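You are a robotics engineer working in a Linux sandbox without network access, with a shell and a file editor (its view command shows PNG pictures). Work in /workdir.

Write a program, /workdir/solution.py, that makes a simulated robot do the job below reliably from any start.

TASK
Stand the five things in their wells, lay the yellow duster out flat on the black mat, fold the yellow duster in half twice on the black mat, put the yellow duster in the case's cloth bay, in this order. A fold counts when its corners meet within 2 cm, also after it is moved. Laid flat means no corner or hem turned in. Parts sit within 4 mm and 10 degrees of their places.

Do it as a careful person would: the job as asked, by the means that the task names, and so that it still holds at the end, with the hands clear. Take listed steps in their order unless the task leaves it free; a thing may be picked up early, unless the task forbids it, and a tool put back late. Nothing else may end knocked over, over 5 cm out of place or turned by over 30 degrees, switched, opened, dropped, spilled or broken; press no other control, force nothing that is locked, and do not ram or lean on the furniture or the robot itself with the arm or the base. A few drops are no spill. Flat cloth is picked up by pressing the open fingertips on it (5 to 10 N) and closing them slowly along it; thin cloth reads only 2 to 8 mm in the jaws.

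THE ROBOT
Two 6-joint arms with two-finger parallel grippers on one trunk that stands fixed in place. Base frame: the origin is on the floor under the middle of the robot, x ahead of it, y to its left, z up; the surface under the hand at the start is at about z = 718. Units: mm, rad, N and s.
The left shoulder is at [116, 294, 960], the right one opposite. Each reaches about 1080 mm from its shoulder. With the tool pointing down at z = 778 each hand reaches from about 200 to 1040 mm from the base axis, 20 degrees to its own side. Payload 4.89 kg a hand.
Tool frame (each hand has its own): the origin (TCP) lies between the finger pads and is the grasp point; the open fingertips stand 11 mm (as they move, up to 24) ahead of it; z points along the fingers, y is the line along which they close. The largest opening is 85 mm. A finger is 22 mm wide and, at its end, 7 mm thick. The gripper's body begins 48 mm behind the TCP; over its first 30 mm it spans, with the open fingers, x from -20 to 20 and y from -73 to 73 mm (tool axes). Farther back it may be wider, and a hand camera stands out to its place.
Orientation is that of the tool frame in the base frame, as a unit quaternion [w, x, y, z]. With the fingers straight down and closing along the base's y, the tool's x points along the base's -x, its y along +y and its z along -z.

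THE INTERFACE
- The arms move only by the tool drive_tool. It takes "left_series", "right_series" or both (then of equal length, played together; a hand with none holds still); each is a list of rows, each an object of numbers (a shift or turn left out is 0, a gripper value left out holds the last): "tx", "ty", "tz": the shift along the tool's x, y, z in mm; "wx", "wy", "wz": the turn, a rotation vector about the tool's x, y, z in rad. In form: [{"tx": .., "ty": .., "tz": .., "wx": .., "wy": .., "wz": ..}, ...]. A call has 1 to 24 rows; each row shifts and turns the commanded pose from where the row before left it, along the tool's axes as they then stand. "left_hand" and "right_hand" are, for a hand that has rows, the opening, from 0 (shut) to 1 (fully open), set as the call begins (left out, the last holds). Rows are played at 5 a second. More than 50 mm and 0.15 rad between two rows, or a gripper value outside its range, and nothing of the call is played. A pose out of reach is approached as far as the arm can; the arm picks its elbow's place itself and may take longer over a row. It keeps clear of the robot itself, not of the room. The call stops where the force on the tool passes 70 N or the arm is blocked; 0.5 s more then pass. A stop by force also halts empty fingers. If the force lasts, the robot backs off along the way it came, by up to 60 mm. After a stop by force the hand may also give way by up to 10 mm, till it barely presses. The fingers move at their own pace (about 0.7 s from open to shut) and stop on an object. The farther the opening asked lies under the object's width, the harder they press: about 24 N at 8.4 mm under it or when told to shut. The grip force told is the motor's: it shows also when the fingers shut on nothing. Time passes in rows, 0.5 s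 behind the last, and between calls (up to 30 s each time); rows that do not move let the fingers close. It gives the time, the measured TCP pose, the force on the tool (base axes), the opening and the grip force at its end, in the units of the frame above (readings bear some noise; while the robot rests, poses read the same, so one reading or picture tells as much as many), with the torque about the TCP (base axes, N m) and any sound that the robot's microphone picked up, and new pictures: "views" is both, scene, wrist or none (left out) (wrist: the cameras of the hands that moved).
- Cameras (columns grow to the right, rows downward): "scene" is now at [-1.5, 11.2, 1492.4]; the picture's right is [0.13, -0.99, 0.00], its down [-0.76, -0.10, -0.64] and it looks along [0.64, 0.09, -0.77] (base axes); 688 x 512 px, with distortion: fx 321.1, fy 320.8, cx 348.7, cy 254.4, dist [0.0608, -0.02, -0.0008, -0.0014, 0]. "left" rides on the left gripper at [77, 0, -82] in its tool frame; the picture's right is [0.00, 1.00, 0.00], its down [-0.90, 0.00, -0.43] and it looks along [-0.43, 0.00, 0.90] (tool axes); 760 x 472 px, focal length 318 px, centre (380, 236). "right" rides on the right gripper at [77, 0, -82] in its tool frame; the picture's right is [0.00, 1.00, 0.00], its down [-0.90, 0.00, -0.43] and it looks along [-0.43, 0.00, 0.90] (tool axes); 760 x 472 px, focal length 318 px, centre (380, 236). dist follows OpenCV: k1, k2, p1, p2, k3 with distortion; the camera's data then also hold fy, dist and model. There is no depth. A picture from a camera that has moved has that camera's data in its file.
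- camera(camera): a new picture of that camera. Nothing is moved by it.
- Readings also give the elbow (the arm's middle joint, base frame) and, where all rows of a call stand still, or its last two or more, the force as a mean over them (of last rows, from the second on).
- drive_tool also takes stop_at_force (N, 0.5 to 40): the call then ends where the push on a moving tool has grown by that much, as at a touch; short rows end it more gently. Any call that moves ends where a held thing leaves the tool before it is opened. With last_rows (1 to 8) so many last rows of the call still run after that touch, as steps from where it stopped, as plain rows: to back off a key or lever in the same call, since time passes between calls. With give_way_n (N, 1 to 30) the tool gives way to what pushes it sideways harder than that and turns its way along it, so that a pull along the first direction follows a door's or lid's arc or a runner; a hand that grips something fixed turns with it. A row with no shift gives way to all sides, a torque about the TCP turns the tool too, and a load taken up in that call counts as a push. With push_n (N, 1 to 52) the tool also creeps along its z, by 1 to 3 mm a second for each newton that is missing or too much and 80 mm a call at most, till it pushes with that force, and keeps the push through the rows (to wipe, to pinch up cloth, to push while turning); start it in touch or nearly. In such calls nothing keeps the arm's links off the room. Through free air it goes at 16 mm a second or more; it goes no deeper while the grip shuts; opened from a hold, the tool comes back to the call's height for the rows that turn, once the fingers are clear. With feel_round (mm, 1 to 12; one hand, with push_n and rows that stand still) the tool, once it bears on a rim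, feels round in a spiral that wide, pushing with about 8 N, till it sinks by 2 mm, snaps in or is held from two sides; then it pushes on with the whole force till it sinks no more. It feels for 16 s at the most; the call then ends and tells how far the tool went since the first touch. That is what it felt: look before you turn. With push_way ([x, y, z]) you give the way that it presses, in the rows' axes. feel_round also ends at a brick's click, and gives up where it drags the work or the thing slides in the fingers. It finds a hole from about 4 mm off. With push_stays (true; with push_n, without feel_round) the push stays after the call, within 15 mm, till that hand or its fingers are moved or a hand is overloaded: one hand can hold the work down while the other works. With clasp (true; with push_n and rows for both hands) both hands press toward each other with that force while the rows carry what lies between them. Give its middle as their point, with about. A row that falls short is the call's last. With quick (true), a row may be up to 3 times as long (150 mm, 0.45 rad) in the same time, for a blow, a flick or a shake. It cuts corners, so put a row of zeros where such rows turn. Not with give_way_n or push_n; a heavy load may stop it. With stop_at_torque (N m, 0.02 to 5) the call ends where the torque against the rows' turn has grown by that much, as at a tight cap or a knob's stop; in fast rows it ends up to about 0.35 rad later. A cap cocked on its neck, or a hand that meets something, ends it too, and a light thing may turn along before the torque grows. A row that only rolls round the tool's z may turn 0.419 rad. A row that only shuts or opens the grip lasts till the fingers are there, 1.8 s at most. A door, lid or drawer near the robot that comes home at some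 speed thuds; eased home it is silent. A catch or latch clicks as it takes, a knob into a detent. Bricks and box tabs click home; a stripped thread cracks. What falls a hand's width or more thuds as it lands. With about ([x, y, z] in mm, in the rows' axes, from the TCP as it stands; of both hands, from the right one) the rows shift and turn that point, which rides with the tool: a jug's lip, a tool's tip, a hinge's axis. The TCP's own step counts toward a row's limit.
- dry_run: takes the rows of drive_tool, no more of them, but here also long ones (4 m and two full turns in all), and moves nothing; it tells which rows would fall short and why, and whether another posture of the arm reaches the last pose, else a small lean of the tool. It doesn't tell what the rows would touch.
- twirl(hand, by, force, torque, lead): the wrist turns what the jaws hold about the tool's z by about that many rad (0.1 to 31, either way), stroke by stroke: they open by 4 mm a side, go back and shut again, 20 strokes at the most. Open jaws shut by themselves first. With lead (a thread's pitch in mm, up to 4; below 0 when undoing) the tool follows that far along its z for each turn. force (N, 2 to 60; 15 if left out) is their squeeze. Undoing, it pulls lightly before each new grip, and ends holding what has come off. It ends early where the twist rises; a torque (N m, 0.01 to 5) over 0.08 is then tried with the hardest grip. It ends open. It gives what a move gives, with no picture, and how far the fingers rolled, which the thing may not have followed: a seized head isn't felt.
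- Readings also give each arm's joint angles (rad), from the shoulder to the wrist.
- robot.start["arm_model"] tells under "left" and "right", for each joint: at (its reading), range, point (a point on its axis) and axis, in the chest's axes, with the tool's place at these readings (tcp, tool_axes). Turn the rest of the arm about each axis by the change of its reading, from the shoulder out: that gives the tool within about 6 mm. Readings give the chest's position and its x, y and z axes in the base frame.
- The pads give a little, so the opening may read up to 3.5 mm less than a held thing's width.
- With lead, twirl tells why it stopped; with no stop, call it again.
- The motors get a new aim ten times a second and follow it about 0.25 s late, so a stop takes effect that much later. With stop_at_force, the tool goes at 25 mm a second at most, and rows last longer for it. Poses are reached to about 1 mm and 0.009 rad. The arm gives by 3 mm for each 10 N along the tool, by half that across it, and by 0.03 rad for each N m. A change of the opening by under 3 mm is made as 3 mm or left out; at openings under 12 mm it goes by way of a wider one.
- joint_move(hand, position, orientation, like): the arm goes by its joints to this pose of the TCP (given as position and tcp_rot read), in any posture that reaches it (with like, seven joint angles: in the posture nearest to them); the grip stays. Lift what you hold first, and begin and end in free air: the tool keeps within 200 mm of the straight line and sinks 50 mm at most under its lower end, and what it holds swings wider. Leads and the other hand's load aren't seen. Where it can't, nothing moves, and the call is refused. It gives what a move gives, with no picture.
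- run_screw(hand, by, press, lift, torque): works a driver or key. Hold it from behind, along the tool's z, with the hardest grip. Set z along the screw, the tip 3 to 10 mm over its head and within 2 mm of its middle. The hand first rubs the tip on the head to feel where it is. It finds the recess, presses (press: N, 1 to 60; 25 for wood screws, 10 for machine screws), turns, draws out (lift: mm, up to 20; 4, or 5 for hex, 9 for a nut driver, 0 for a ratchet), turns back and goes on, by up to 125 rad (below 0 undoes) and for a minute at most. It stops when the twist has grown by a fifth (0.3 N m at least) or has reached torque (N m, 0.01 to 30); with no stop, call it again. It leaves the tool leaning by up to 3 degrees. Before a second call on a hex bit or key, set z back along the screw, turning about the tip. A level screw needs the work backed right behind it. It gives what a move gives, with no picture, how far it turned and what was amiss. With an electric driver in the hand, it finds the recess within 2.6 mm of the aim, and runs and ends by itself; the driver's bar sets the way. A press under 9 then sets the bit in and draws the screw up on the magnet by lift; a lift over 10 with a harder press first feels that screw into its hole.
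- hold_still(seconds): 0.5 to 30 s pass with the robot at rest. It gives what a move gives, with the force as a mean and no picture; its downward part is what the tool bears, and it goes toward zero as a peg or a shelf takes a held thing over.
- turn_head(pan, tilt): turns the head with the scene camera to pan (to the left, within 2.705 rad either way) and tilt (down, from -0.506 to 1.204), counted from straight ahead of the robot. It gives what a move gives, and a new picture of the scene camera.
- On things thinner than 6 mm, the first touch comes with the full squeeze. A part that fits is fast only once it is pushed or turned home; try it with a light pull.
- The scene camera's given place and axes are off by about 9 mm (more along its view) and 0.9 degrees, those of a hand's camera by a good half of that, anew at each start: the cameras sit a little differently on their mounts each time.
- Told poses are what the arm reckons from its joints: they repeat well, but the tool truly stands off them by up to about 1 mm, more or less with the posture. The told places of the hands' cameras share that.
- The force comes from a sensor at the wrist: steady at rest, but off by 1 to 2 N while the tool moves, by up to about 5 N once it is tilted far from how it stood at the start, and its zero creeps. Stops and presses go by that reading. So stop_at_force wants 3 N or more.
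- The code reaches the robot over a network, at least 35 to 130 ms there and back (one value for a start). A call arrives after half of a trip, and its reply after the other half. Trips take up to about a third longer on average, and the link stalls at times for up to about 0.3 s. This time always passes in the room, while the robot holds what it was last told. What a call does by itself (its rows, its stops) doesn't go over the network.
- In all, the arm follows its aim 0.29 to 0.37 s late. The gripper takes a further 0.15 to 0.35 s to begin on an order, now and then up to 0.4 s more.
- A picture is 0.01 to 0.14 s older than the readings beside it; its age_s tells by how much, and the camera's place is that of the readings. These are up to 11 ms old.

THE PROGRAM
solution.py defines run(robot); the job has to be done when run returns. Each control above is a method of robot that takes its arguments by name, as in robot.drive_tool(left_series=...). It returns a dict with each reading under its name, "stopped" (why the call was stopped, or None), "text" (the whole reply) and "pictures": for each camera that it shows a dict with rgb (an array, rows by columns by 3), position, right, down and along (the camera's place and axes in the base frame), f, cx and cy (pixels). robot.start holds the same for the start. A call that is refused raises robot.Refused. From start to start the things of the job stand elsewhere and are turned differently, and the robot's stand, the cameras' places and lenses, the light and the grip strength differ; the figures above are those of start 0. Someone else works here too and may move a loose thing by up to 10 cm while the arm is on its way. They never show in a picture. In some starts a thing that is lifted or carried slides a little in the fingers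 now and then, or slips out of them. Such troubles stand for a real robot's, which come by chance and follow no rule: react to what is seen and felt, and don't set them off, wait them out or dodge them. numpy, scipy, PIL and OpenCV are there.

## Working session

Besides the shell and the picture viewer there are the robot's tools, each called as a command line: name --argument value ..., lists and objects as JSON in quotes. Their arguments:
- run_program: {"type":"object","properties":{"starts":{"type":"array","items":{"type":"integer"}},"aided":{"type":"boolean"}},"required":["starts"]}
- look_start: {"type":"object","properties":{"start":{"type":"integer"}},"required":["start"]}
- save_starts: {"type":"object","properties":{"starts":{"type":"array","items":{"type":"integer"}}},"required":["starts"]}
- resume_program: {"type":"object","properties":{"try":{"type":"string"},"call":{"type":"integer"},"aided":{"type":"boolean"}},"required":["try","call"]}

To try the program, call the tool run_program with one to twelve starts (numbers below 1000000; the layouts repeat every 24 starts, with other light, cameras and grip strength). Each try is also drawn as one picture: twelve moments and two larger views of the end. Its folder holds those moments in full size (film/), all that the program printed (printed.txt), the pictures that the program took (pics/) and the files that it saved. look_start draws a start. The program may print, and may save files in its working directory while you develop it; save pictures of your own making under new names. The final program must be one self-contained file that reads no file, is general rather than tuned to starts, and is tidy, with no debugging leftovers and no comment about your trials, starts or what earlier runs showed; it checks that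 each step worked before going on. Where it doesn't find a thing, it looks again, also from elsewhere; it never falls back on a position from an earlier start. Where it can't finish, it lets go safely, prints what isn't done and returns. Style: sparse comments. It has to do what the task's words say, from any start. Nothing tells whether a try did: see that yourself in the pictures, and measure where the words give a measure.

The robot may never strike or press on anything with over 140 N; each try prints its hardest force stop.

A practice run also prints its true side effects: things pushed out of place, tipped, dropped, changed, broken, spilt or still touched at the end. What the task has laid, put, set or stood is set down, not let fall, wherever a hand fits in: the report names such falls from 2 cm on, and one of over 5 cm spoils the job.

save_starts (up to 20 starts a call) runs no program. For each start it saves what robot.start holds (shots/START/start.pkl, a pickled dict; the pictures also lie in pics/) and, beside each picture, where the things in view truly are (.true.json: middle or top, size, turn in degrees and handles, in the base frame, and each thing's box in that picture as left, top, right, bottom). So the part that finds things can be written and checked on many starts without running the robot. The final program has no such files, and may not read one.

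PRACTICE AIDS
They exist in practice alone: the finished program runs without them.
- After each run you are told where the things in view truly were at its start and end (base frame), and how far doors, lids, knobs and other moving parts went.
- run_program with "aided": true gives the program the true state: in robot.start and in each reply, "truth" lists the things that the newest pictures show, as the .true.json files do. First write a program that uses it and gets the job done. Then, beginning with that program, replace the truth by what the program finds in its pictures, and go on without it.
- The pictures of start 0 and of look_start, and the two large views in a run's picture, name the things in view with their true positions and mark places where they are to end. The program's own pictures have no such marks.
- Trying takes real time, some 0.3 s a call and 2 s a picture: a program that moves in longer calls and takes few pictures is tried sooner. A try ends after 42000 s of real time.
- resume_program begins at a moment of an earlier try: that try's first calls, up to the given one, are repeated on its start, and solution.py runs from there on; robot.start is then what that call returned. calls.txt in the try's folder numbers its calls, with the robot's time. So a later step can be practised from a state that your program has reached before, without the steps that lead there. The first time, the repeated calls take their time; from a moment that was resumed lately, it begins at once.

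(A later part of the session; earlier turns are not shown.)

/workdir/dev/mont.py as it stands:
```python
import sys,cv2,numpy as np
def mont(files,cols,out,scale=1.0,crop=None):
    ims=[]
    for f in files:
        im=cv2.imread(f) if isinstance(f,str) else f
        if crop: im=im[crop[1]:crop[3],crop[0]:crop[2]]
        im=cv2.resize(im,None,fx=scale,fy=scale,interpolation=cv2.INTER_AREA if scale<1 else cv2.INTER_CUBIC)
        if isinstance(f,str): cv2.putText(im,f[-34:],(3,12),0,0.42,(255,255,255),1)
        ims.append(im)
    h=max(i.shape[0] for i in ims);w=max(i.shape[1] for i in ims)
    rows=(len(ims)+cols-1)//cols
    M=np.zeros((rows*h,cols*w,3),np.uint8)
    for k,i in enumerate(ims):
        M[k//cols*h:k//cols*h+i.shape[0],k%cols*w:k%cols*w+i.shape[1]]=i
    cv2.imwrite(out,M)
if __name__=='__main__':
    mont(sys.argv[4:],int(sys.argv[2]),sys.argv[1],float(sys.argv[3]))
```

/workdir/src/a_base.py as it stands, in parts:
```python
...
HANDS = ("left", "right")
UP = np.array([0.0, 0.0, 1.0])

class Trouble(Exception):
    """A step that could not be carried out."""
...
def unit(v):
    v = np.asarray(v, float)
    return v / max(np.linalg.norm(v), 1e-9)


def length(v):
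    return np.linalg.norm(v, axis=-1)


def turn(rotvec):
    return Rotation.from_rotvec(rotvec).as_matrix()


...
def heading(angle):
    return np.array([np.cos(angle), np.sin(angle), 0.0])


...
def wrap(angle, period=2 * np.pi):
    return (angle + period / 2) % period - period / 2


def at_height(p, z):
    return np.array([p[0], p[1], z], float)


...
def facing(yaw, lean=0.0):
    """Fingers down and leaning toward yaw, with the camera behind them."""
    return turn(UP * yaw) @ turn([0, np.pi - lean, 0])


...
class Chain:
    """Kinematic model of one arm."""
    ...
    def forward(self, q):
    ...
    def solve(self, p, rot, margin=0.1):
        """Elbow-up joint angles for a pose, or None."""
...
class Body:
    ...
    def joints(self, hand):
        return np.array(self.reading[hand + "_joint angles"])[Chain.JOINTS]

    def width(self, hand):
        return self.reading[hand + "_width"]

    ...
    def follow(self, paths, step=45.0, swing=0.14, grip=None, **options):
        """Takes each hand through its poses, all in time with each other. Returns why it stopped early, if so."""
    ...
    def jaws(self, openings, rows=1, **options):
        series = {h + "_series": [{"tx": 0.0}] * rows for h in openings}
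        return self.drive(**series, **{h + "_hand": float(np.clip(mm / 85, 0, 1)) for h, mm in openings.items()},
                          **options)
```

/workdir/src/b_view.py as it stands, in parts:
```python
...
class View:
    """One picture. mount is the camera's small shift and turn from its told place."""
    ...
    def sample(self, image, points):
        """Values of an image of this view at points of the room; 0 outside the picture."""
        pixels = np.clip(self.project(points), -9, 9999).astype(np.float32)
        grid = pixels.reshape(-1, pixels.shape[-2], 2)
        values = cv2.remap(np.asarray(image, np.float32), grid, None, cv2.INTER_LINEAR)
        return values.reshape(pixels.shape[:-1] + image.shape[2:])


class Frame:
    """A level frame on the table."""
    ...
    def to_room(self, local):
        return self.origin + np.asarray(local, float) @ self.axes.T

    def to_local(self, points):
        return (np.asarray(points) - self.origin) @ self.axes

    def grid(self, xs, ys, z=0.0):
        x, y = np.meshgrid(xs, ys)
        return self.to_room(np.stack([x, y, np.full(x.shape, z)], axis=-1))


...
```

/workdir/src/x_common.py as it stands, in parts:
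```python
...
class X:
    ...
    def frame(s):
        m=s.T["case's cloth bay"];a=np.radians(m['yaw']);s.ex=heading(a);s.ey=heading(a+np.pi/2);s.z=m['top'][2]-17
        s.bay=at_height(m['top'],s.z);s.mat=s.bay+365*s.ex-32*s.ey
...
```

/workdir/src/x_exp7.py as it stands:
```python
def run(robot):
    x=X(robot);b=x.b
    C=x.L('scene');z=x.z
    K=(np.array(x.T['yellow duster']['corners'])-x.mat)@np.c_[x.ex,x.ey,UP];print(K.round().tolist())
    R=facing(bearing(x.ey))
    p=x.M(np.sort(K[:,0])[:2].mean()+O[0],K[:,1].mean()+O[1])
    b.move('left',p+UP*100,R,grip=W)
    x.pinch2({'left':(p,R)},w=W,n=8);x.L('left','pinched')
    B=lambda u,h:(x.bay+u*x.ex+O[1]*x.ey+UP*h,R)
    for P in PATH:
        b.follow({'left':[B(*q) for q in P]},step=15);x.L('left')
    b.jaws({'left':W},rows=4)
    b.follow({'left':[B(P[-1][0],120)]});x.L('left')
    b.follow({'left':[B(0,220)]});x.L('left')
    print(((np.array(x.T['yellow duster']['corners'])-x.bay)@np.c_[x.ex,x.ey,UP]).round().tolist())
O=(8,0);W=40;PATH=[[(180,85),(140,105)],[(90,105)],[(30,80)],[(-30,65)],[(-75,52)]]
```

```bash
cd /workdir && python3 dev/mont.py dev/m1.png 2 1.0 runs/003_start0/pics/0{02_right,06_left,08_left,10_left,13_left,15_left,18_left,20_left}.png; cat runs/003_start0/solution.py | tail -40
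```

```text
def run(robot):
    print(os.getcwd(), os.listdir('.'))
    S={'r':robot.start}
    def pose(h):
        q=S['r'][h+'_tcp_rot']
        return np.array(S['r'][h+'_position']), Rot.from_quat([q[1],q[2],q[3],q[0]]).as_matrix()
    def ori(yaw,lean=0):
        return (Rot.from_euler('z',yaw,degrees=True)*Rot.from_euler('y',180-lean,degrees=True)).as_matrix()
    def go(h,p,R,**kw):
        p0,R0=pose(h);p=np.array(p,float)
        w=Rot.from_matrix(R0.T@R).as_rotvec()
        n=int(max(np.linalg.norm(p-p0)/45,np.linalg.norm(w)/0.14))+1
        rows=[]
        for i in range(n):
            Ri=R0@Rot.from_rotvec(w*i/n).as_matrix()
            t=Ri.T@(p-p0)/n
            rows.append(dict(zip(['tx','ty','tz','wx','wy','wz'],map(float,[*t,*(w/n)]))))
        t0=time.time()
        S['r']=robot.drive_tool(**{h+'_series':rows},**kw)
        print(h,p,pose(h)[0],S['r']['stopped'],S['r']['time_s'],round(time.time()-t0,1),S['r'][h+'_joint angles'])
        return S['r']
    log=[robot.start]
    def shot(h):
        t0=time.time()
        r=robot.camera(camera=h);log.append(r)
        print('pic',round(time.time()-t0,1),list(r.keys()))
    print(go('right',[700,0,1000],ori(0,-25),right_hand=0.0)['text']);shot('right')
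    go('right',[600,-200,1000],ori(0,0),right_hand=1.0)
    go('left',[850,400,950],ori(0,0));shot('left')
    go('left',[950,400,880],ori(0,0));shot('left')
    go('left',[1020,400,850],ori(0,20));shot('left')
    go('left',[940,400,900],ori(-45,0));shot('left')
    go('left',[940,400,900],ori(-135,0));shot('left')
    go('left',[820,400,900],ori(-41,0));shot('left')
    go('left',[800,420,880],ori(-41,20));shot('left')
    print(robot.dry_run(left_series=[{'tx':-600}]))
    print(log[-1]['text'])
    print(log[3]['truth'])
    pickle.dump(log,open('log.pkl','wb'))
```

View /workdir/dev/m1.png

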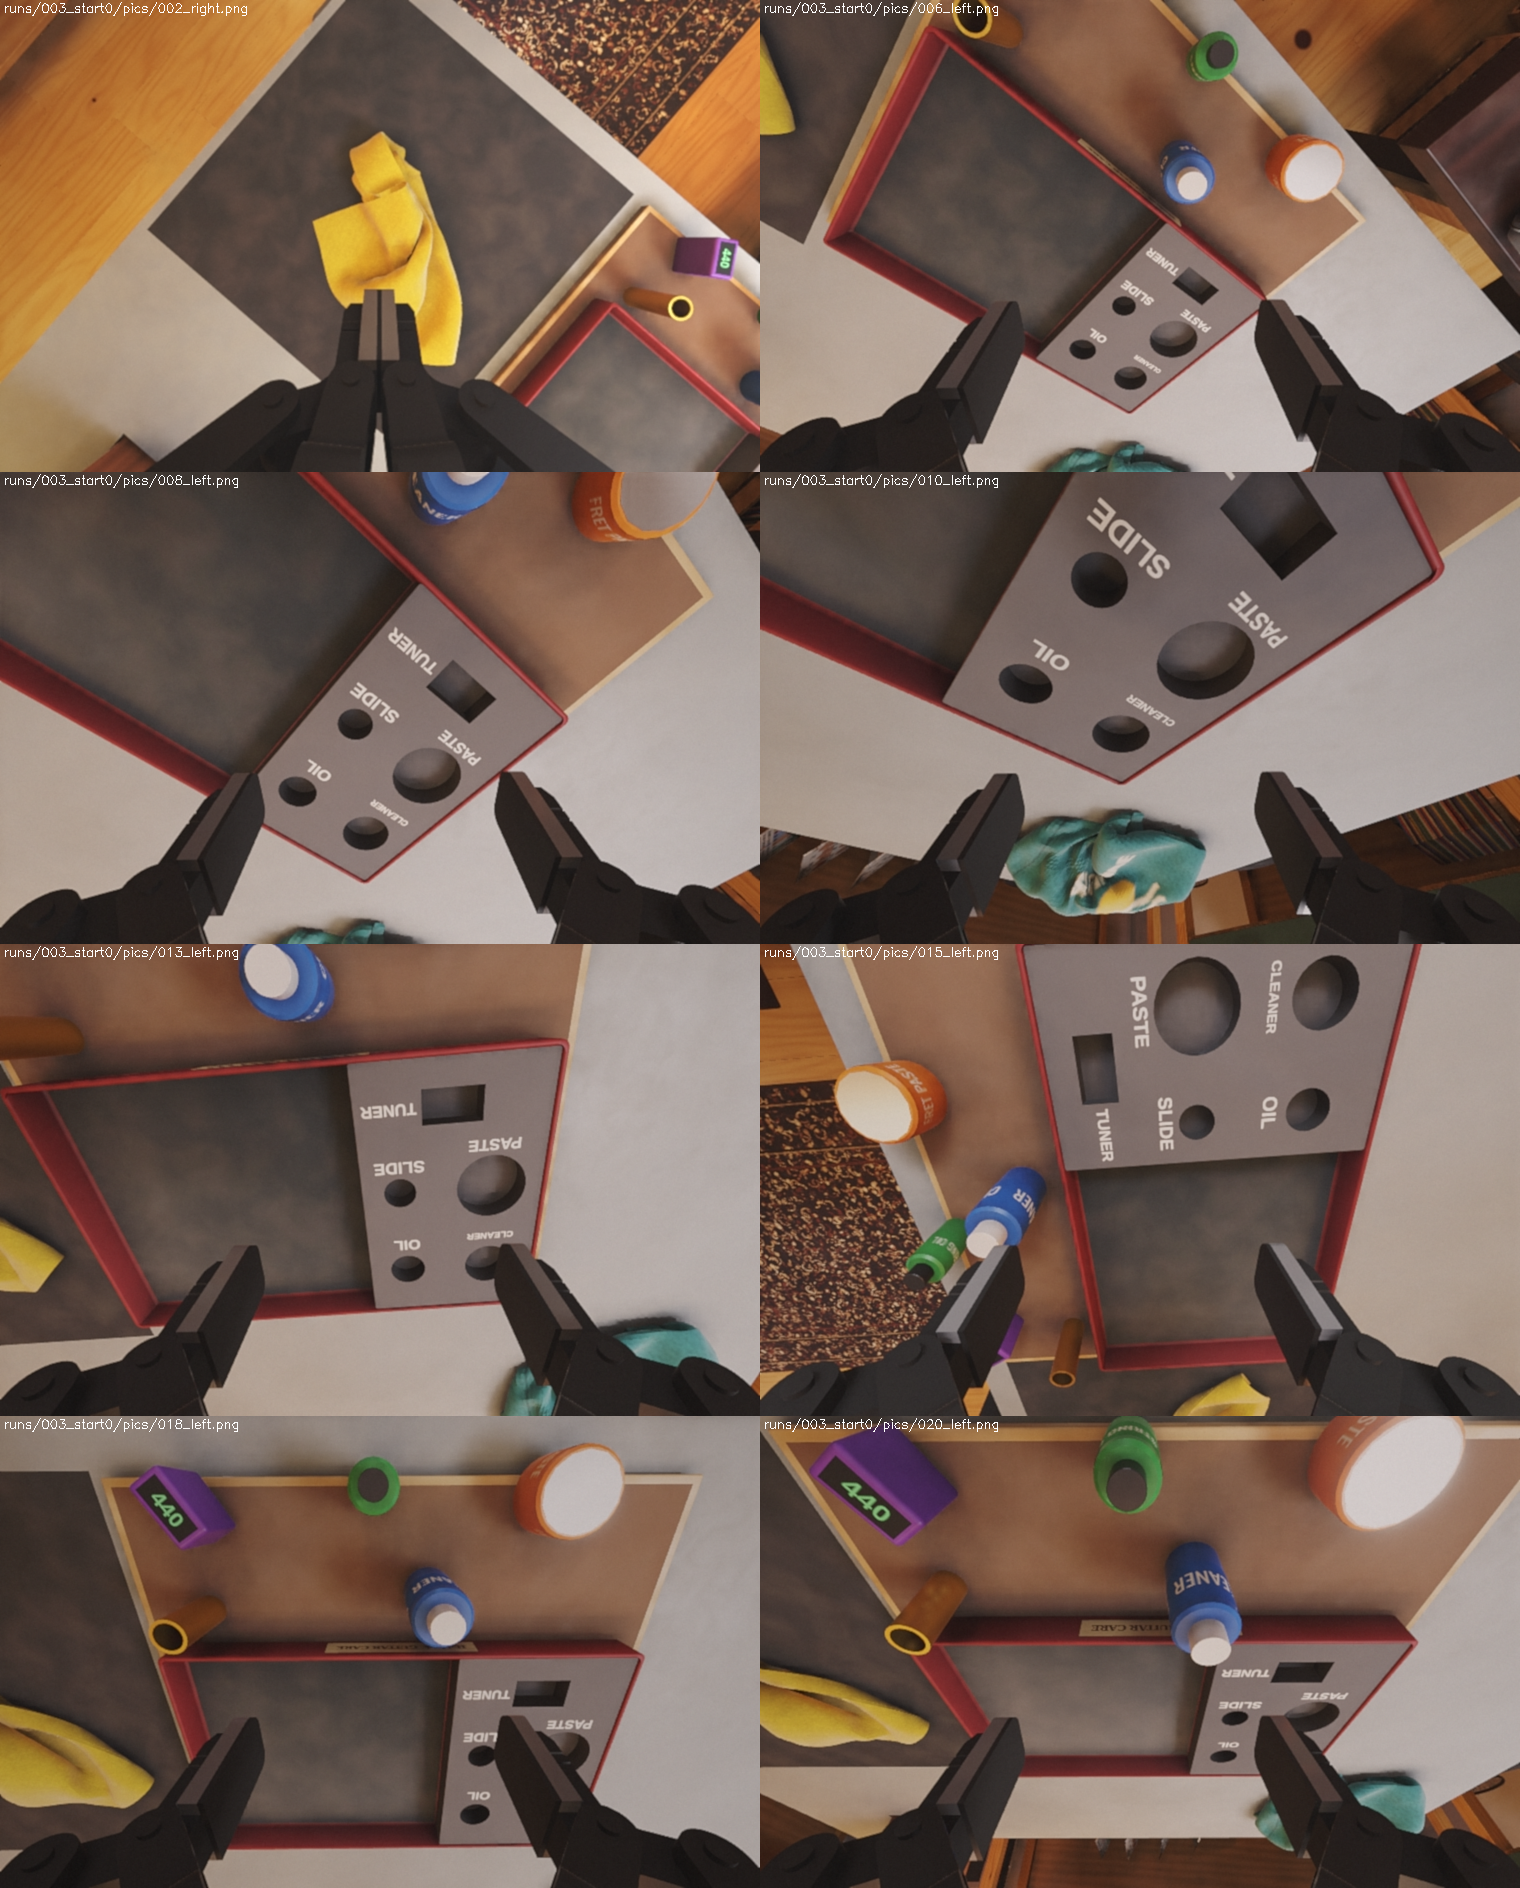

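```bash
cd /workdir && cat > dev/lib.py <<'EOF'
import glob,pickle,json,sys,time,os
sys.path.insert(0,'/workdir/dev')
from mont import mont
SRC=''.join(open(f).read() for f in sorted(glob.glob('/workdir/src/[a-w]_*.py')))
open('/tmp/_src.py','w').write(SRC)
exec(compile(SRC,'/tmp/_src.py','exec'))
np.set_printoptions(suppress=True,precision=2,linewidth=170)
STARTS=sorted(int(os.path.basename(d)) for d in glob.glob('/workdir/shots/*'))
def start(n): return pickle.load(open(f'/workdir/shots/{n}/start.pkl','rb'))
def truth(n):
    T={}
    for f in glob.glob(f'/workdir/shots/{n}/pics/*.true.json'):
        for t in json.load(open(f))['things']: T[t['name']]=t
    return T
def true_frame(T):
    m=T["case's cloth bay"];return Frame(np.array(m['top'])-UP*17,np.radians(m['yaw']))
EOF
cat > dev/t2.py <<'EOF'
exec(open('/workdir/dev/lib.py').read())
ims=[]
for n in [0,1,3,5,10,14,19,20,21,22,23,1003]:
    v=View(start(n)['pictures']['scene'],'scene');F=true_frame(truth(n))
    im=v.sample(v.rgb,F.grid(np.arange(-700,700,2.5),np.arange(500,-400,-2.5)))[...,::-1].astype(np.uint8).copy()
    for x in range(-600,700,100):
        for y in range(-300,500,100): cv2.circle(im,(int((x+700)/2.5),int((500-y)/2.5)),1,(0,255,0),-1)
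    cv2.putText(im,str(n),(5,20),0,.7,(255,255,255),2);ims.append(im)
mont(ims,3,'/workdir/dev/m1.png')
EOF
python3 dev/t2.py
```

```text
(no output)
```

View /workdir/dev/m1.png

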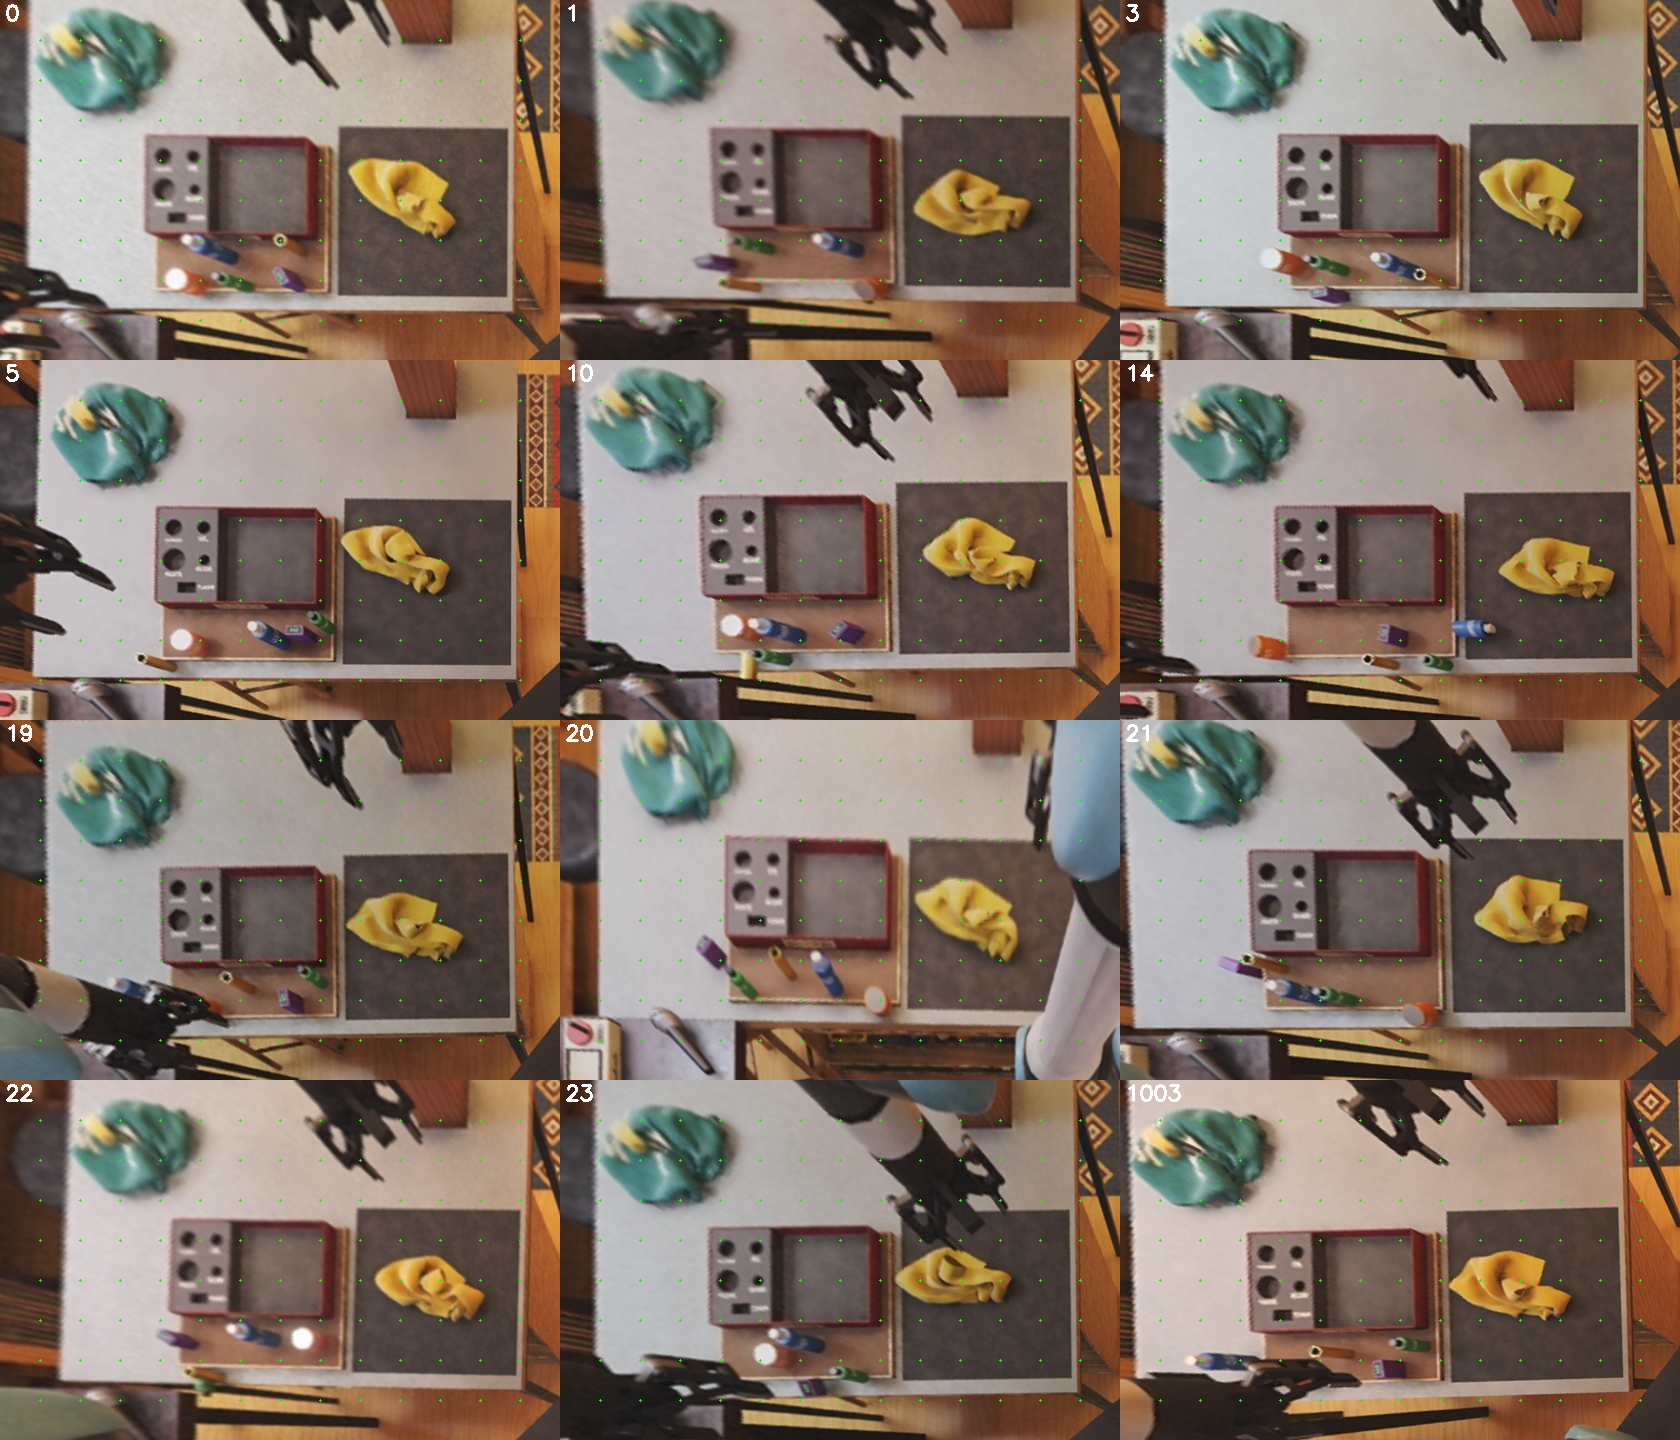

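```bash
cd /workdir
cat > dev/t3.py <<'EOF'
exec(open('/workdir/dev/lib.py').read())
s=start(0)
print(s['arm_model']['left'])
c=Chain(s['arm_model']['left'],np.array(s['chest position']))
print(c.points,c.axes,c.range,c.zero)
for n in STARTS:
    s=start(n);F=true_frame(truth(n))
    print(n,F.to_local(s['left_position']).round(),F.to_local(s['right_position']).round(),F.to_local(c.base).round(),np.array(s['left_tcp_rot']),np.array(s['right_joint angles']),round(length((F.to_room([-217.8,64.7,0])-c.base)[:2])))
EOF
python3 dev/t3.py
```

```text
{'at': [-0.41993, 0.08779, 0.0, 1.76243, 1.8504, 1.5708, -0.42028], 'range': [[-2.96706, 2.96706], [-1.65806, 1.95477], [0.0, 0.0], [0.03491, 2.86234], [-1.15192, 4.76475], [-2.96706, 2.96706], [-3.05433, 3.05433]], 'point': [[60.0, 420.0, 0.0], [116.3, 294.0, 0.0], [116.3, 294.0, 0.0], [96.9, 428.8, 423.4], [440.9, 582.4, 315.2], [492.7, 466.5, 315.2], [584.0, 507.3, 215.3]], 'axis': [[0.0, 0.0, -1.0], [-0.4078, 0.9131, 0.0], [0.0, 0.0, 0.0], [-0.4078, 0.9131, 0.0], [0.4078, -0.9131, 0.0], [0.9131, 0.4078, 0.0001], [-0.0001, -0.0001, 1.0]], 'slides': [False, False, False, False, False, False, False], 'tcp': [584.0, 507.3, 73.2], 'tool_axes': [[-1.0, 0.0002, -0.0001], [0.0002, 1.0, 0.0001], [0.0001, 0.0001, -1.0]]}
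[[  59.9  420.1  960.1]
 [ 116.2  294.1  960.1]
 [  96.8  428.9 1383.5]
 [ 440.8  582.5 1275.3]
 [ 492.6  466.6 1275.3]
 [ 583.9  507.4 1175.4]] [[ 0.    0.   -1.  ]
 [-0.41  0.91  0.  ]
 [-0.41  0.91  0.  ]
 [ 0.41 -0.91  0.  ]
 [ 0.91  0.41  0.  ]
 [-0.   -0.    1.  ]] [[-2.97  2.97]
 [-1.66  1.95]
 [ 0.03  2.86]
 [-1.15  4.76]
 [-2.97  2.97]
 [-3.05  3.05]] [-0.42  0.09  1.76  1.85  1.57 -0.42]
0 [  22. -393.  315.] [466. -42. 357.] [ 432. -731.  242.] [0. 0. 1. 0.] [0.41 0.27 0.   1.44 1.71 1.57 0.41] 1027
1 [ 178. -407.  305.] [432.  56. 268.] [ 551. -667.  238.] [0. 0. 1. 0.] [0.37 0.4  0.   1.49 1.88 1.57 0.37] 1061
2 [  70. -723.  314.] [470.  93. 270.] [ 458. -744.  243.] [0. 0. 1. 0.] [0.12 0.23 0.   1.72 1.95 1.57 0.12] 1054
3 [  94. -708.  345.] [535. -14. 365.] [ 488. -729.  232.] [0. 0. 1. 0.] [0.34 0.19 0.   1.49 1.68 1.57 0.35] 1062
4 [ 150. -388.  327.] [467. -67. 332.] [ 423. -755.  233.] [0. 0. 1. 0.] [0.41 0.28 0.   1.47 1.74 1.57 0.41] 1040
5 [   9. -288.  346.] [378. 117. 351.] [ 302. -773.  244.] [0. 0. 1. 0.] [0.07 0.29 0.   1.43 1.72 1.57 0.07] 986
6 [ 133. -395.  340.] [488.  38. 359.] [ 467. -689.  239.] [-0.  0.  1.  0.] [0.32 0.17 0.   1.55 1.72 1.57 0.32] 1018
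7 [ 123. -400.  318.] [436. -20. 269.] [ 428. -726.  234.] [0. 0. 1. 0.] [0.37 0.27 0.   1.65 1.92 1.57 0.37] 1021
8 [ 137. -392.  348.] [445.   3. 310.] [ 355. -772.  243.] [-0.  0.  1.  0.] [0.25 0.26 0.   1.58 1.83 1.57 0.25] 1014
9 [ 175. -295.  349.] [494.  30. 346.] [ 462. -666.  238.] [-0.  0.  1.  0.] [0.39 0.25 0.   1.48 1.73 1.57 0.39] 998
10 [  76. -389.  337.] [382.  51. 257.] [ 468. -701.  236.] [0. 0. 1. 0.] [0.35 0.48 0.   1.39 1.87 1.57 0.35] 1027
11 [  60. -383.  274.] [458. -20. 349.] [ 358. -806.  247.] [0. 0. 1. 0.] [ 0.12 -0.03  0.    1.81  1.78  1.57  0.12] 1044
12 [ -59. -323.  272.] [396. -64. 339.] [ 340. -767.  238.] [0. 0. 1. 0.] [0.37 0.23 0.   1.52 1.75 1.57 0.37] 1002
13 [ -35. -721.  263.] [386.  30. 334.] [ 347. -804.  246.] [ 0.  0.  1. -0.] [0.14 0.22 0.   1.57 1.79 1.57 0.14] 1036
14 [   4. -372.  340.] [487. 105. 318.] [ 451. -673.  233.] [0. 0. 1. 0.] [0.27 0.3  0.   1.47 1.77 1.57 0.27] 996
15 [  16. -712.  271.] [480.  68. 351.] [ 409. -780.  233.] [0. 0. 1. 0.] [0.13 0.25 0.   1.45 1.7  1.57 0.13] 1052
16 [ -13. -338.  360.] [414. -75. 338.] [ 319. -810.  240.] [ 0. -0.  1. -0.] [0.28 0.13 0.   1.65 1.78 1.57 0.28] 1026
17 [  25. -303.  263.] [474. -60. 261.] [ 422. -743.  238.] [0. 0. 1. 0.] [0.42 0.33 0.   1.59 1.93 1.57 0.42] 1031
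18 [  75. -262.  266.] [508.  49. 272.] [ 536. -628.  233.] [0. 0. 1. 0.] [0.44 0.34 0.   1.55 1.88 1.57 0.44] 1024
19 [  89. -379.  260.] [446. -42. 362.] [ 377. -837.  243.] [0. 0. 1. 0.] [ 0.1  -0.06  0.    1.79  1.73  1.57  0.1 ] 1080
20 [-278. -838.  340.] [ 481. -137.  261.] [    6. -1091.   233.] [0. 0. 1. 0.] [-0.74 -0.19  0.    2.15  1.96  1.57 -0.74] 1177
21 [  62. -659.  272.] [439. -29. 268.] [ 458. -666.  239.] [-0.  0.  1.  0.] [0.53 0.44 0.   1.43 1.87 1.57 0.53] 995
22 [ 144. -658.  316.] [457.  83. 257.] [ 537. -617.  238.] [0. 0. 1. 0.] [0.43 0.48 0.   1.4  1.87 1.57 0.43] 1017
23 [ 242. -364.  356.] [523. -60. 279.] [ 496. -611.  244.] [0. 0. 1. 0.] [0.64 0.34 0.   1.56 1.89 1.57 0.64] 983
24 [ 157. -298.  345.] [495. -23. 311.] [ 432. -731.  242.] [0. 0. 1. 0.] [0.36 0.23 0.   1.6  1.84 1.57 0.36] 1027
25 [ 213. -327.  287.] [465. 118. 329.] [ 552. -566.  230.] [0. 0. 1. 0.] [0.41 0.28 0.   1.47 1.74 1.57 0.41] 995
35 [  83. -351.  279.] [323.  87. 308.] [ 358. -806.  245.] [0. 0. 1. 0.] [0.1  0.38 0.   1.42 1.8  1.57 0.1 ] 1044
43 [ 124. -360.  364.] [424.  57. 333.] [ 377. -837.  245.] [0. 0. 1. 0.] [-0.04  0.1   0.    1.71  1.81  1.57 -0.04] 1080
44 [  83. -389.  334.] [420. -40. 338.] [ 306. -793.  248.] [ 0.  0.  1. -0.] [0.22 0.08 0.   1.73 1.81 1.57 0.22] 1004
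47 [  81. -384.  292.] [ 541. -101.  277.] [ 447. -811.  232.] [0. 0. 1. 0.] [0.35 0.24 0.   1.66 1.9  1.57 0.35] 1099
48 [ 191. -382.  300.] [522.  -7. 354.] [ 432. -731.  233.] [0. 0. 1. 0.] [0.31 0.16 0.   1.56 1.71 1.57 0.31] 1027
49 [ 201. -405.  262.] [455.   7. 336.] [ 551. -667.  236.] [0. 0. 1. 0.] [0.43 0.3  0.   1.44 1.73 1.57 0.43] 1061
59 [ -69. -339.  287.] [454.  15. 290.] [ 359. -805.  245.] [0. 0. 1. 0.] [0.07 0.05 0.   1.88 1.93 1.57 0.07] 1043
67 [  39. -336.  299.] [393. 109. 336.] [ 377. -837.  239.] [0. 0. 1. 0.] [-0.07  0.21  0.    1.55  1.77  1.57 -0.07] 1080
68 [ 122. -372.  333.] [387. -57. 304.] [ 306. -793.  240.] [0. 0. 1. 0.] [0.28 0.16 0.   1.71 1.87 1.57 0.28] 1004
71 [ 215. -351.  308.] [483.  22. 342.] [ 496. -611.  247.] [0. 0. 1. 0.] [0.54 0.41 0.   1.29 1.7  1.57 0.54] 983
92 [  -2. -290.  295.] [443. -83. 348.] [ 405. -793.  238.] [0. 0. 1. 0.] [0.36 0.21 0.   1.52 1.73 1.57 0.36] 1060
116 [  46. -372.  271.] [356.  30. 290.] [ 306. -793.  248.] [0. 0. 1. 0.] [0.18 0.31 0.   1.57 1.88 1.57 0.18] 1004
1000 [  33. -746.  286.] [525.  15. 365.] [ 418. -810.  236.] [0. 0. 1. 0.] [0.13 0.18 0.   1.51 1.69 1.57 0.13] 1082
1001 [  19. -688.  296.] [524. -29. 347.] [ 422. -743.  248.] [0. 0. 1. 0.] [0.34 0.19 0.   1.57 1.77 1.57 0.34] 1031
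1002 [ 230. -399.  303.] [518.  59. 284.] [ 537. -627.  238.] [0. 0. 1. 0.] [0.42 0.31 0.   1.56 1.87 1.57 0.42] 1024
1003 [ 260. -284.  294.] [461. 116. 298.] [ 577. -537.  232.] [ 0.  0.  1. -0.] [0.47 0.36 0.   1.45 1.8  1.57 0.47] 997
1004 [  68. -277.  358.] [436. -33. 352.] [ 306. -793.  249.] [0. 0. 1. 0.] [0.19 0.04 0.   1.74 1.78 1.57 0.19] 1004
1005 [  58. -657.  316.] [509.  26. 282.] [ 458. -666.  240.] [0. 0. 1. 0.] [0.4  0.3  0.   1.59 1.89 1.57 0.4 ] 995
1006 [ 270. -370.  309.] [474.  28. 286.] [ 537. -617.  233.] [-0.  0.  1. -0.] [0.5  0.4  0.   1.42 1.82 1.57 0.5 ] 1017
1007 [ 180. -339.  276.] [518. -65. 350.] [ 496. -611.  247.] [ 0.  0.  1. -0.] [0.65 0.31 0.   1.41 1.72 1.57 0.65] 983
1008 [ 152. -383.  263.] [496.  34. 268.] [ 432. -731.  238.] [ 0.  0.  1. -0.] [0.27 0.3  0.   1.62 1.92 1.57 0.27] 1027
1009 [ 157. -639.  315.] [448. 100. 287.] [ 552. -566.  231.] [ 0.  0.  1. -0.] [0.45 0.34 0.   1.5  1.84 1.57 0.45] 995
```

```bash
cd /workdir && cat > src/c_space.py <<'EOF'


# ---------------------------------------------------------------- the bench

# Sizes in the bench frame: origin on the table under the cloth bay's middle, x toward the mat, y toward the back.
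MAT, MAT_HALF = np.array([365.0, -32.0, 0.0]), 210.0
BOARD_TOP, BAY_FLOOR, FOAM_TOP = 12.0, 17.0, 43.0
TABLE = (-640, 605, -282, 620, -60, 0)
BOARD = (-281, 141, -240, 122, 0, BOARD_TOP)
CASE = (-260, 120, -116, 115, 0, BAY_FLOOR)
BAY = (-113, 113, -109, 109)
WALLS = [(-260, -113, -116, 115, 0, 44), (113, 120, -116, 115, 0, 44),
         (-113, 113, -116, -109, 0, 44), (-113, 113, 109, 115, 0, 44)]
KEEP_OUT = [(270, 480, 335, 620, 0, 1500), (-1200, -255, -1200, -290, -60, 50), (-1200, -330, -1200, -300, 0, 110)]
WELLS = {"tin": (-215.4, -12.3, 52.8), "tuner": (-184.3, -78.1, 43.1, 25.1), "slide": (-144.6, -12.1, 24.9),
         "oil": (-147.8, 64.9, 29.7), "cleaner": (-217.8, 64.7, 38.8)}


def inside(points, box, grow=0.0):
    x, y = points[..., 0], points[..., 1]
    return (x > box[0] - grow) & (x < box[1] + grow) & (y > box[2] - grow) & (y < box[3] + grow)


def on_mat(points, grow=0.0):
    return np.abs(points - MAT)[..., :2].max(axis=-1) < MAT_HALF + grow


def tip_reach(opening):
    """How far the fingertips stand ahead of the TCP."""
    return np.sqrt(57.15 ** 2 - (opening / 2 - 5) ** 2) - 33


def hand_balls(opening):
    """The hand as balls (x, y, z, radius) in the tool frame."""
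    half, tip = opening / 2, tip_reach(opening)
    finger = [(x, half + 3.7, tip - back, 3.7) for x in (-8, 0, 8) for back in (3, 11, 19, 27)]
    finger += [(x, y, z, r) for x in (-7, 7) for y, z, r in (
        (half + 8, tip - 38, 8), (half + 18, tip - 56, 13), (half * 0.6 + 38, -50 - half / 2, 13), (52, -85, 17),
        (15, -68, 15))]
    finger = np.array(finger)
    return np.vstack([finger, finger * [1, -1, 1, 1], [(0, 0, z, 43) for z in (-110, -150, -195, -242)],
                      [(80, 0, -93, 31), (50, 0, -110, 22)]])


def placed(balls, p, rot):
    return np.column_stack([p + balls[:, :3] @ rot.T, balls[:, 3]])


def arm_balls(chain, q):
    _, _, points, axes = chain.forward(q)
    links = [(points[2], points[3], 9, 42), (points[3] - axes[3] * 20, points[4], 5, 44),
             (points[4] - axes[4] * 10, points[4] + axes[4] * 110, 4, 44)]
    return np.vstack([np.column_stack([np.linspace(a, b, n), np.full(n, r)]) for a, b, n, r in links])


class Obstacles:
    """Boxes and cylinders, each given as (middle, axes, half sizes, whether round)."""

    def __init__(self, solids):
        self.middles, self.axes, self.halves, self.round = (np.array(part) for part in zip(*solids))

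    def gap(self, balls):
        local = np.abs((balls[None, :, :3] - self.middles[:, None]) @ self.axes)
        local[self.round, :, 0] = length(local[self.round, :, :2])
        local[self.round, :, 1] = -1e3
        beyond = local - self.halves[:, None]
        return (length(np.maximum(beyond, 0)) + np.minimum(beyond.max(axis=2), 0) - balls[:, 3]).min()


def block(frame, box):
    low, high = np.array(box[::2], float), np.array(box[1::2], float)
    return frame.to_room((low + high) / 2), frame.axes, (high - low) / 2, False


def sketch(points):
    """Rough colours of the bench from above."""
    colours = np.empty(points.shape, np.float32)
    colours[:] = 190, 185, 180
    colours[on_mat(points)] = 85, 75, 72
    colours[inside(points, BOARD)] = 170, 125, 95
    colours[inside(points, CASE)] = 120, 35, 45
    colours[inside(points, CASE, -6)] = 135, 120, 122
    colours[inside(points, BAY)] = 90, 82, 80
    for x, y, *size in WELLS.values():
        offset = np.abs(points[..., :2] - [x, y]) / np.array(size) * 2
        colours[(length(offset) if len(size) == 1 else offset.max(axis=-1)) < 1] = 50, 42, 42
    return colours


def match_sketch(view, guess, middle, half, level, span, yaws, step):
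    """Slides and turns a part of the sketch over a picture. Gives the best likeness and its bench frame."""
    ticks = np.arange(-int(np.hypot(*half) / step), int(np.hypot(*half) / step) + 1) * step
    field = np.arange(-int(span / step) - len(ticks) // 2, int(span / step) + len(ticks) // 2 + 1) * step
    ground = Frame(guess.to_room([*middle, 0]), 0.0)
    points = ground.grid(field, field, level)
    seen = view.sample(view.clear, points) > 0.5
    picture = view.sample(view.smooth, points)
    picture[~seen] = picture[seen].mean(axis=0) if seen.any() else 0
    best = (0.0, guess)
    for yaw in guess.yaw + yaws:
        local = Frame([*middle, 0], -yaw).grid(ticks, ticks)
        used = np.all(np.abs(local[..., :2] - middle) < half, axis=-1) & ~on_mat(local, -70)
        pattern = sketch(local)
        pattern = (pattern - pattern[used].mean(axis=0)) * used[..., None]
        weights = used.astype(np.float32)
        spread = cv2.matchTemplate((picture ** 2).sum(axis=2), weights, cv2.TM_CCORR) - sum(
            cv2.matchTemplate(c, weights, cv2.TM_CCORR) ** 2 for c in cv2.split(picture)) / used.sum()
        likeness = cv2.matchTemplate(picture, pattern, cv2.TM_CCORR) / np.sqrt(
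            np.maximum(spread, 100 * used.sum()) * (pattern ** 2).sum())
        _, score, _, spot = cv2.minMaxLoc(likeness)
        if score > best[0]:
            centre = ground.to_room([*field[np.array(spot) + len(ticks) // 2], 0])
            best = (score, Frame(centre - turn(UP * yaw) @ [*middle, 0], yaw))
    return best


def box_outline(x, y, z, size, count):
    along = np.linspace(-0.38, 0.38, count)[:, None]
    sides = [np.array(side) for side in ((1, 0, 0), (-1, 0, 0), (0, 1, 0), (0, -1, 0))]
    return (np.vstack([[x, y, z] + (s / 2 + along * np.cross(UP, s)) * [*size, 0] for s in sides]),
            np.repeat(sides, count, axis=0))


def well_rims(names):
    rims = []
    ring = np.array([heading(a) for a in np.linspace(0, 2 * np.pi, 32, endpoint=False)])
    for x, y, *size in (WELLS[name] for name in names):
        rims.append(([x, y, FOAM_TOP] + ring * size[0] / 2, ring) if len(size) == 1
                    else box_outline(x, y, FOAM_TOP, size, 8))
    return [np.vstack(part) for part in zip(*rims)]
EOF
cat > src/f_job.py <<'EOF'


# ---------------------------------------------------------------- moving and looking

class Worker(Body):
    """The robot at the bench: finds it, looks about and moves clear of what stands there."""

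    def __init__(self, robot):
        super().__init__(robot)
        self.mount = {camera: np.zeros(6) for camera in HANDS + ("scene",)}
        self.bench = None
        self.things = {}

    def look(self, camera):
        picture = self.robot.camera(camera=camera)["pictures"][camera]
        return View(picture, camera, self.mount[camera], self.width(camera) if camera in HANDS else 0)

    def obstacles(self, without=()):
        solids = [block(self.bench, box) for box in [TABLE, BOARD, CASE] + WALLS + KEEP_OUT]
        return Obstacles(solids + [thing.solid() for name, thing in self.things.items() if name not in without])

    def balls(self, hand, p, rot, q, local):
        return np.vstack([placed(local, p, rot), arm_balls(self.chain[hand], q)])

    def ways(self, hand, start, goal):
        """Ways between two poses on which no joint passes its end, the low and straight ones first."""
        chain = self.chain[hand]
        for rise, straight in itertools.product((None, 0, 40, 90, 160, 240), (True, False)):
            level = max(start[0][2], goal[0][2]) + (rise or 0)
            ends = [start, goal] if rise is None else [(at_height(p, level), rot) for p, rot in (start, goal)]
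            first, last = (chain.solve(*end, margin=-0.05) for end in ends)
            if first is None or last is None:
                continue
            count = int(max(np.abs(last - first).max() / 0.12, length(ends[1][0] - ends[0][0]) / 40)) + 2
            between = [chain.forward(q)[:2] for q in np.linspace(first, last, count)]
            if straight:
                between = [(p, rot) for p, (_, rot) in zip(np.linspace(ends[0][0], ends[1][0], count), between)]
            yield [ends[0]] + between[1:-1] + [ends[1], goal]

    def travel(self, hand, p, rot, grip=None, load=None, without=(), **options):
        """Goes to a pose through free air. load gives balls for what the hand carries."""
        chain, other = self.chain[hand], HANDS[hand == "left"]
        local = np.vstack([hand_balls(self.width(hand)), hand_balls(self.width(hand) if grip is None else grip)]
                          + ([] if load is None else [load]))
        obstacles = self.obstacles(without)
        idle = self.balls(other, *self.pose(other), self.joints(other), hand_balls(self.width(other)))

        def gap(pose):
            q = chain.solve(*pose, margin=-0.05)
            if q is None:
                return -np.inf
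            balls = self.balls(hand, *pose, q, local)
            apart = length(balls[:, None, :3] - idle[:, :3]) - balls[:, 3:] - idle[:, 3]
            return min(obstacles.gap(balls), apart.min())

        wanted = min(20, gap(self.pose(hand)) - 2, gap((p, rot)) - 2)
        for way in self.ways(hand, self.pose(hand), (p, rot)):
            if wanted > -np.inf and all(gap(pose) > wanted for pose in way):
                way = [b for a, b in zip([self.pose(hand)] + way, way)
                       if length(a[0] - b[0]) > 0.05 or not np.allclose(a[1], b[1], atol=1e-3)] or way[-1:]
                return self.follow({hand: way}, grip=None if grip is None else {hand: grip}, **options)
        raise Trouble(f"there is no free way for the {hand} hand")

    def vantage(self, hand, target, distance, yaw, lean=0.0):
        """A pose within reach, as near as may be to the one asked, from which the hand's camera sees the target."""
        chain, obstacles = self.chain[hand], self.obstacles()
        outward = unit(at_height(target - chain.base, 0))
        for farther, tip in itertools.product((0, 50, 110), np.arange(0, 0.9, 0.08)):
            rot = turn(np.cross(outward, UP) * tip) @ facing(yaw, lean)
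            p = target - rot @ (LENS + unit([-0.36, 0, 0.93]) * (distance + farther))
            q = chain.solve(p, rot, margin=0.25)
            if q is not None and obstacles.gap(self.balls(hand, p, rot, q, hand_balls(85))) > 25:
                return p, rot
        return None

    def look_from(self, hand, target, distance, yaw, lean=0.0):
        """Pictures of a place on the bench: one, or none where the hand can't get there."""
        pose = self.vantage(hand, self.bench.to_room(target), distance, self.bench.yaw + yaw, lean)
        if pose is None:
            return []
        self.travel(hand, *pose, grip=85)
        self.jaws({hand: 85})
        return [self.look(hand)]

    def park(self, hand):
        side = np.sign(self.chain[hand].base[1])
        self.travel(hand, np.array([480, side * 560, 1080.0]), facing(0.0))

    def find_bench(self):
        view = View(self.robot.start["pictures"]["scene"], "scene")
        guess = Frame([750, 0, 721], 0.0)
        for pan in (0.0, -0.5, 0.5, None):
            score, self.bench = match_sketch(view, guess, (130, -20), (465, 245), 0, 600,
                                             np.radians(np.arange(0, 360, 4)), 12)
            if score > 0.55:
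                self.bench = match_sketch(view, self.bench, (130, -20), (465, 245), 0, 20,
                                          np.radians(np.arange(-4, 4.1)), 4)[1]
                return score
            if pan is not None:
                self.reading = self.robot.turn_head(pan=pan, tilt=0.87)
                view = self.look("scene")
        raise Trouble("the case and the mat are not to be seen")
EOF
sed -i 's/^UP = np.array(\[0.0, 0.0, 1.0\])/&\nLENS = np.array([77.0, 0.0, -82.0])/' src/a_base.py
cat > dev/t4.py <<'EOF'
exec(open('/workdir/dev/lib.py').read())
class R: pass
for n in STARTS:
    r=R();r.start=start(n);w=Worker(r);t=time.time()
    try: s=w.find_bench()
    except Exception as e: print(n,e);continue
    F=true_frame(truth(n))
    print(n,round(s,2),F.to_local(w.bench.origin).round(),np.degrees(wrap(w.bench.yaw-F.yaw)).round(1),round(time.time()-t,1))
EOF
python3 dev/t4.py
```

```text
0 0.69 [-7. 15.  3.] -2.0 1.0
1 0.71 [-3. 47. -1.] -2.0 0.9
2 0.68 [-12.   9.   4.] -1.0 0.9
3 0.68 [14. 29. -7.] -2.0 1.0
4 0.6 [-46.  26.  -6.] -3.0 0.9
5 0.69 [ 1. -4.  5.] -3.0 0.9
6 0.69 [-14.   1.   0.] -1.0 0.9
7 0.69 [-10.  20.  -5.] -2.0 0.9
8 0.64 [-11.  14.   4.] -2.0 0.9
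9 0.67 [-10.   6.  -1.] -1.0 0.9
10 0.67 [-13.  31.  -3.] -2.0 0.9
11 0.66 [-2. -5.  8.] -1.0 0.9
12 0.67 [-7. 30. -1.] -3.0 0.9
13 0.69 [-5. 34.  7.] -3.0 0.9
14 0.7 [-0. 14. -6.] -2.0 0.9
15 0.71 [  8. -15.  -6.] -1.0 0.9
16 0.73 [ 4. -5.  1.] -2.0 0.9
17 0.63 [ 6.  9. -1.] -1.0 0.9
18 0.67 [-12.  -4.  -6.] -2.0 0.9
19 0.64 [-3.  4.  4.] -2.0 0.9
20 0.6 [-22.  76.  -6.] -7.0 0.9
21 0.58 [-106.   41.    0.] -3.0 1.0
22 0.72 [20. 23. -1.] -3.0 1.0
23 0.57 [-0.  7.  5.] -2.0 1.0
24 0.66 [9. 3. 3.] -2.0 0.9
25 0.73 [ 6. 14. -9.] -3.0 0.9
35 0.63 [-2. 16.  6.] -3.0 0.9
43 0.69 [19. 12.  6.] -2.0 0.9
44 0.67 [ 2. -8.  9.] -1.0 1.0
47 0.6 [-6.  7. -7.] -2.0 1.0
48 0.62 [ 6. 39. -6.] -3.0 0.9
49 0.69 [ 1. 16. -3.] -3.0 0.9
59 0.7 [-7.  9.  6.] -2.0 1.0
67 0.7 [-1. -1.  0.] -1.0 0.9
68 0.64 [-7. -5.  1.] -1.0 0.9
71 0.63 [  6. -19.   8.] -2.0 0.9
92 0.7 [ 3. 11. -1.] -2.0 0.9
116 0.63 [-10.  -2.   9.] -1.0 0.9
1000 0.69 [ 2. 11. -3.] -2.0 0.9
1001 0.69 [3. 9. 9.] -2.0 0.9
1002 0.73 [  8. -14.  -1.] -1.0 0.9
1003 0.59 [-37.   6.  -7.] -1.0 0.9
1004 0.69 [ 3.  7. 10.] -3.0 0.9
1005 0.71 [ 11. -16.   1.] -1.0 0.9
1006 0.71 [-0. 10. -6.] -1.0 0.9
1007 0.57 [-20.  12.   8.] -2.0 0.9
1008 0.66 [ 19. -12.  -1.] -1.0 0.9
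1009 0.73 [-9. 13. -8.] -2.0 0.9
```

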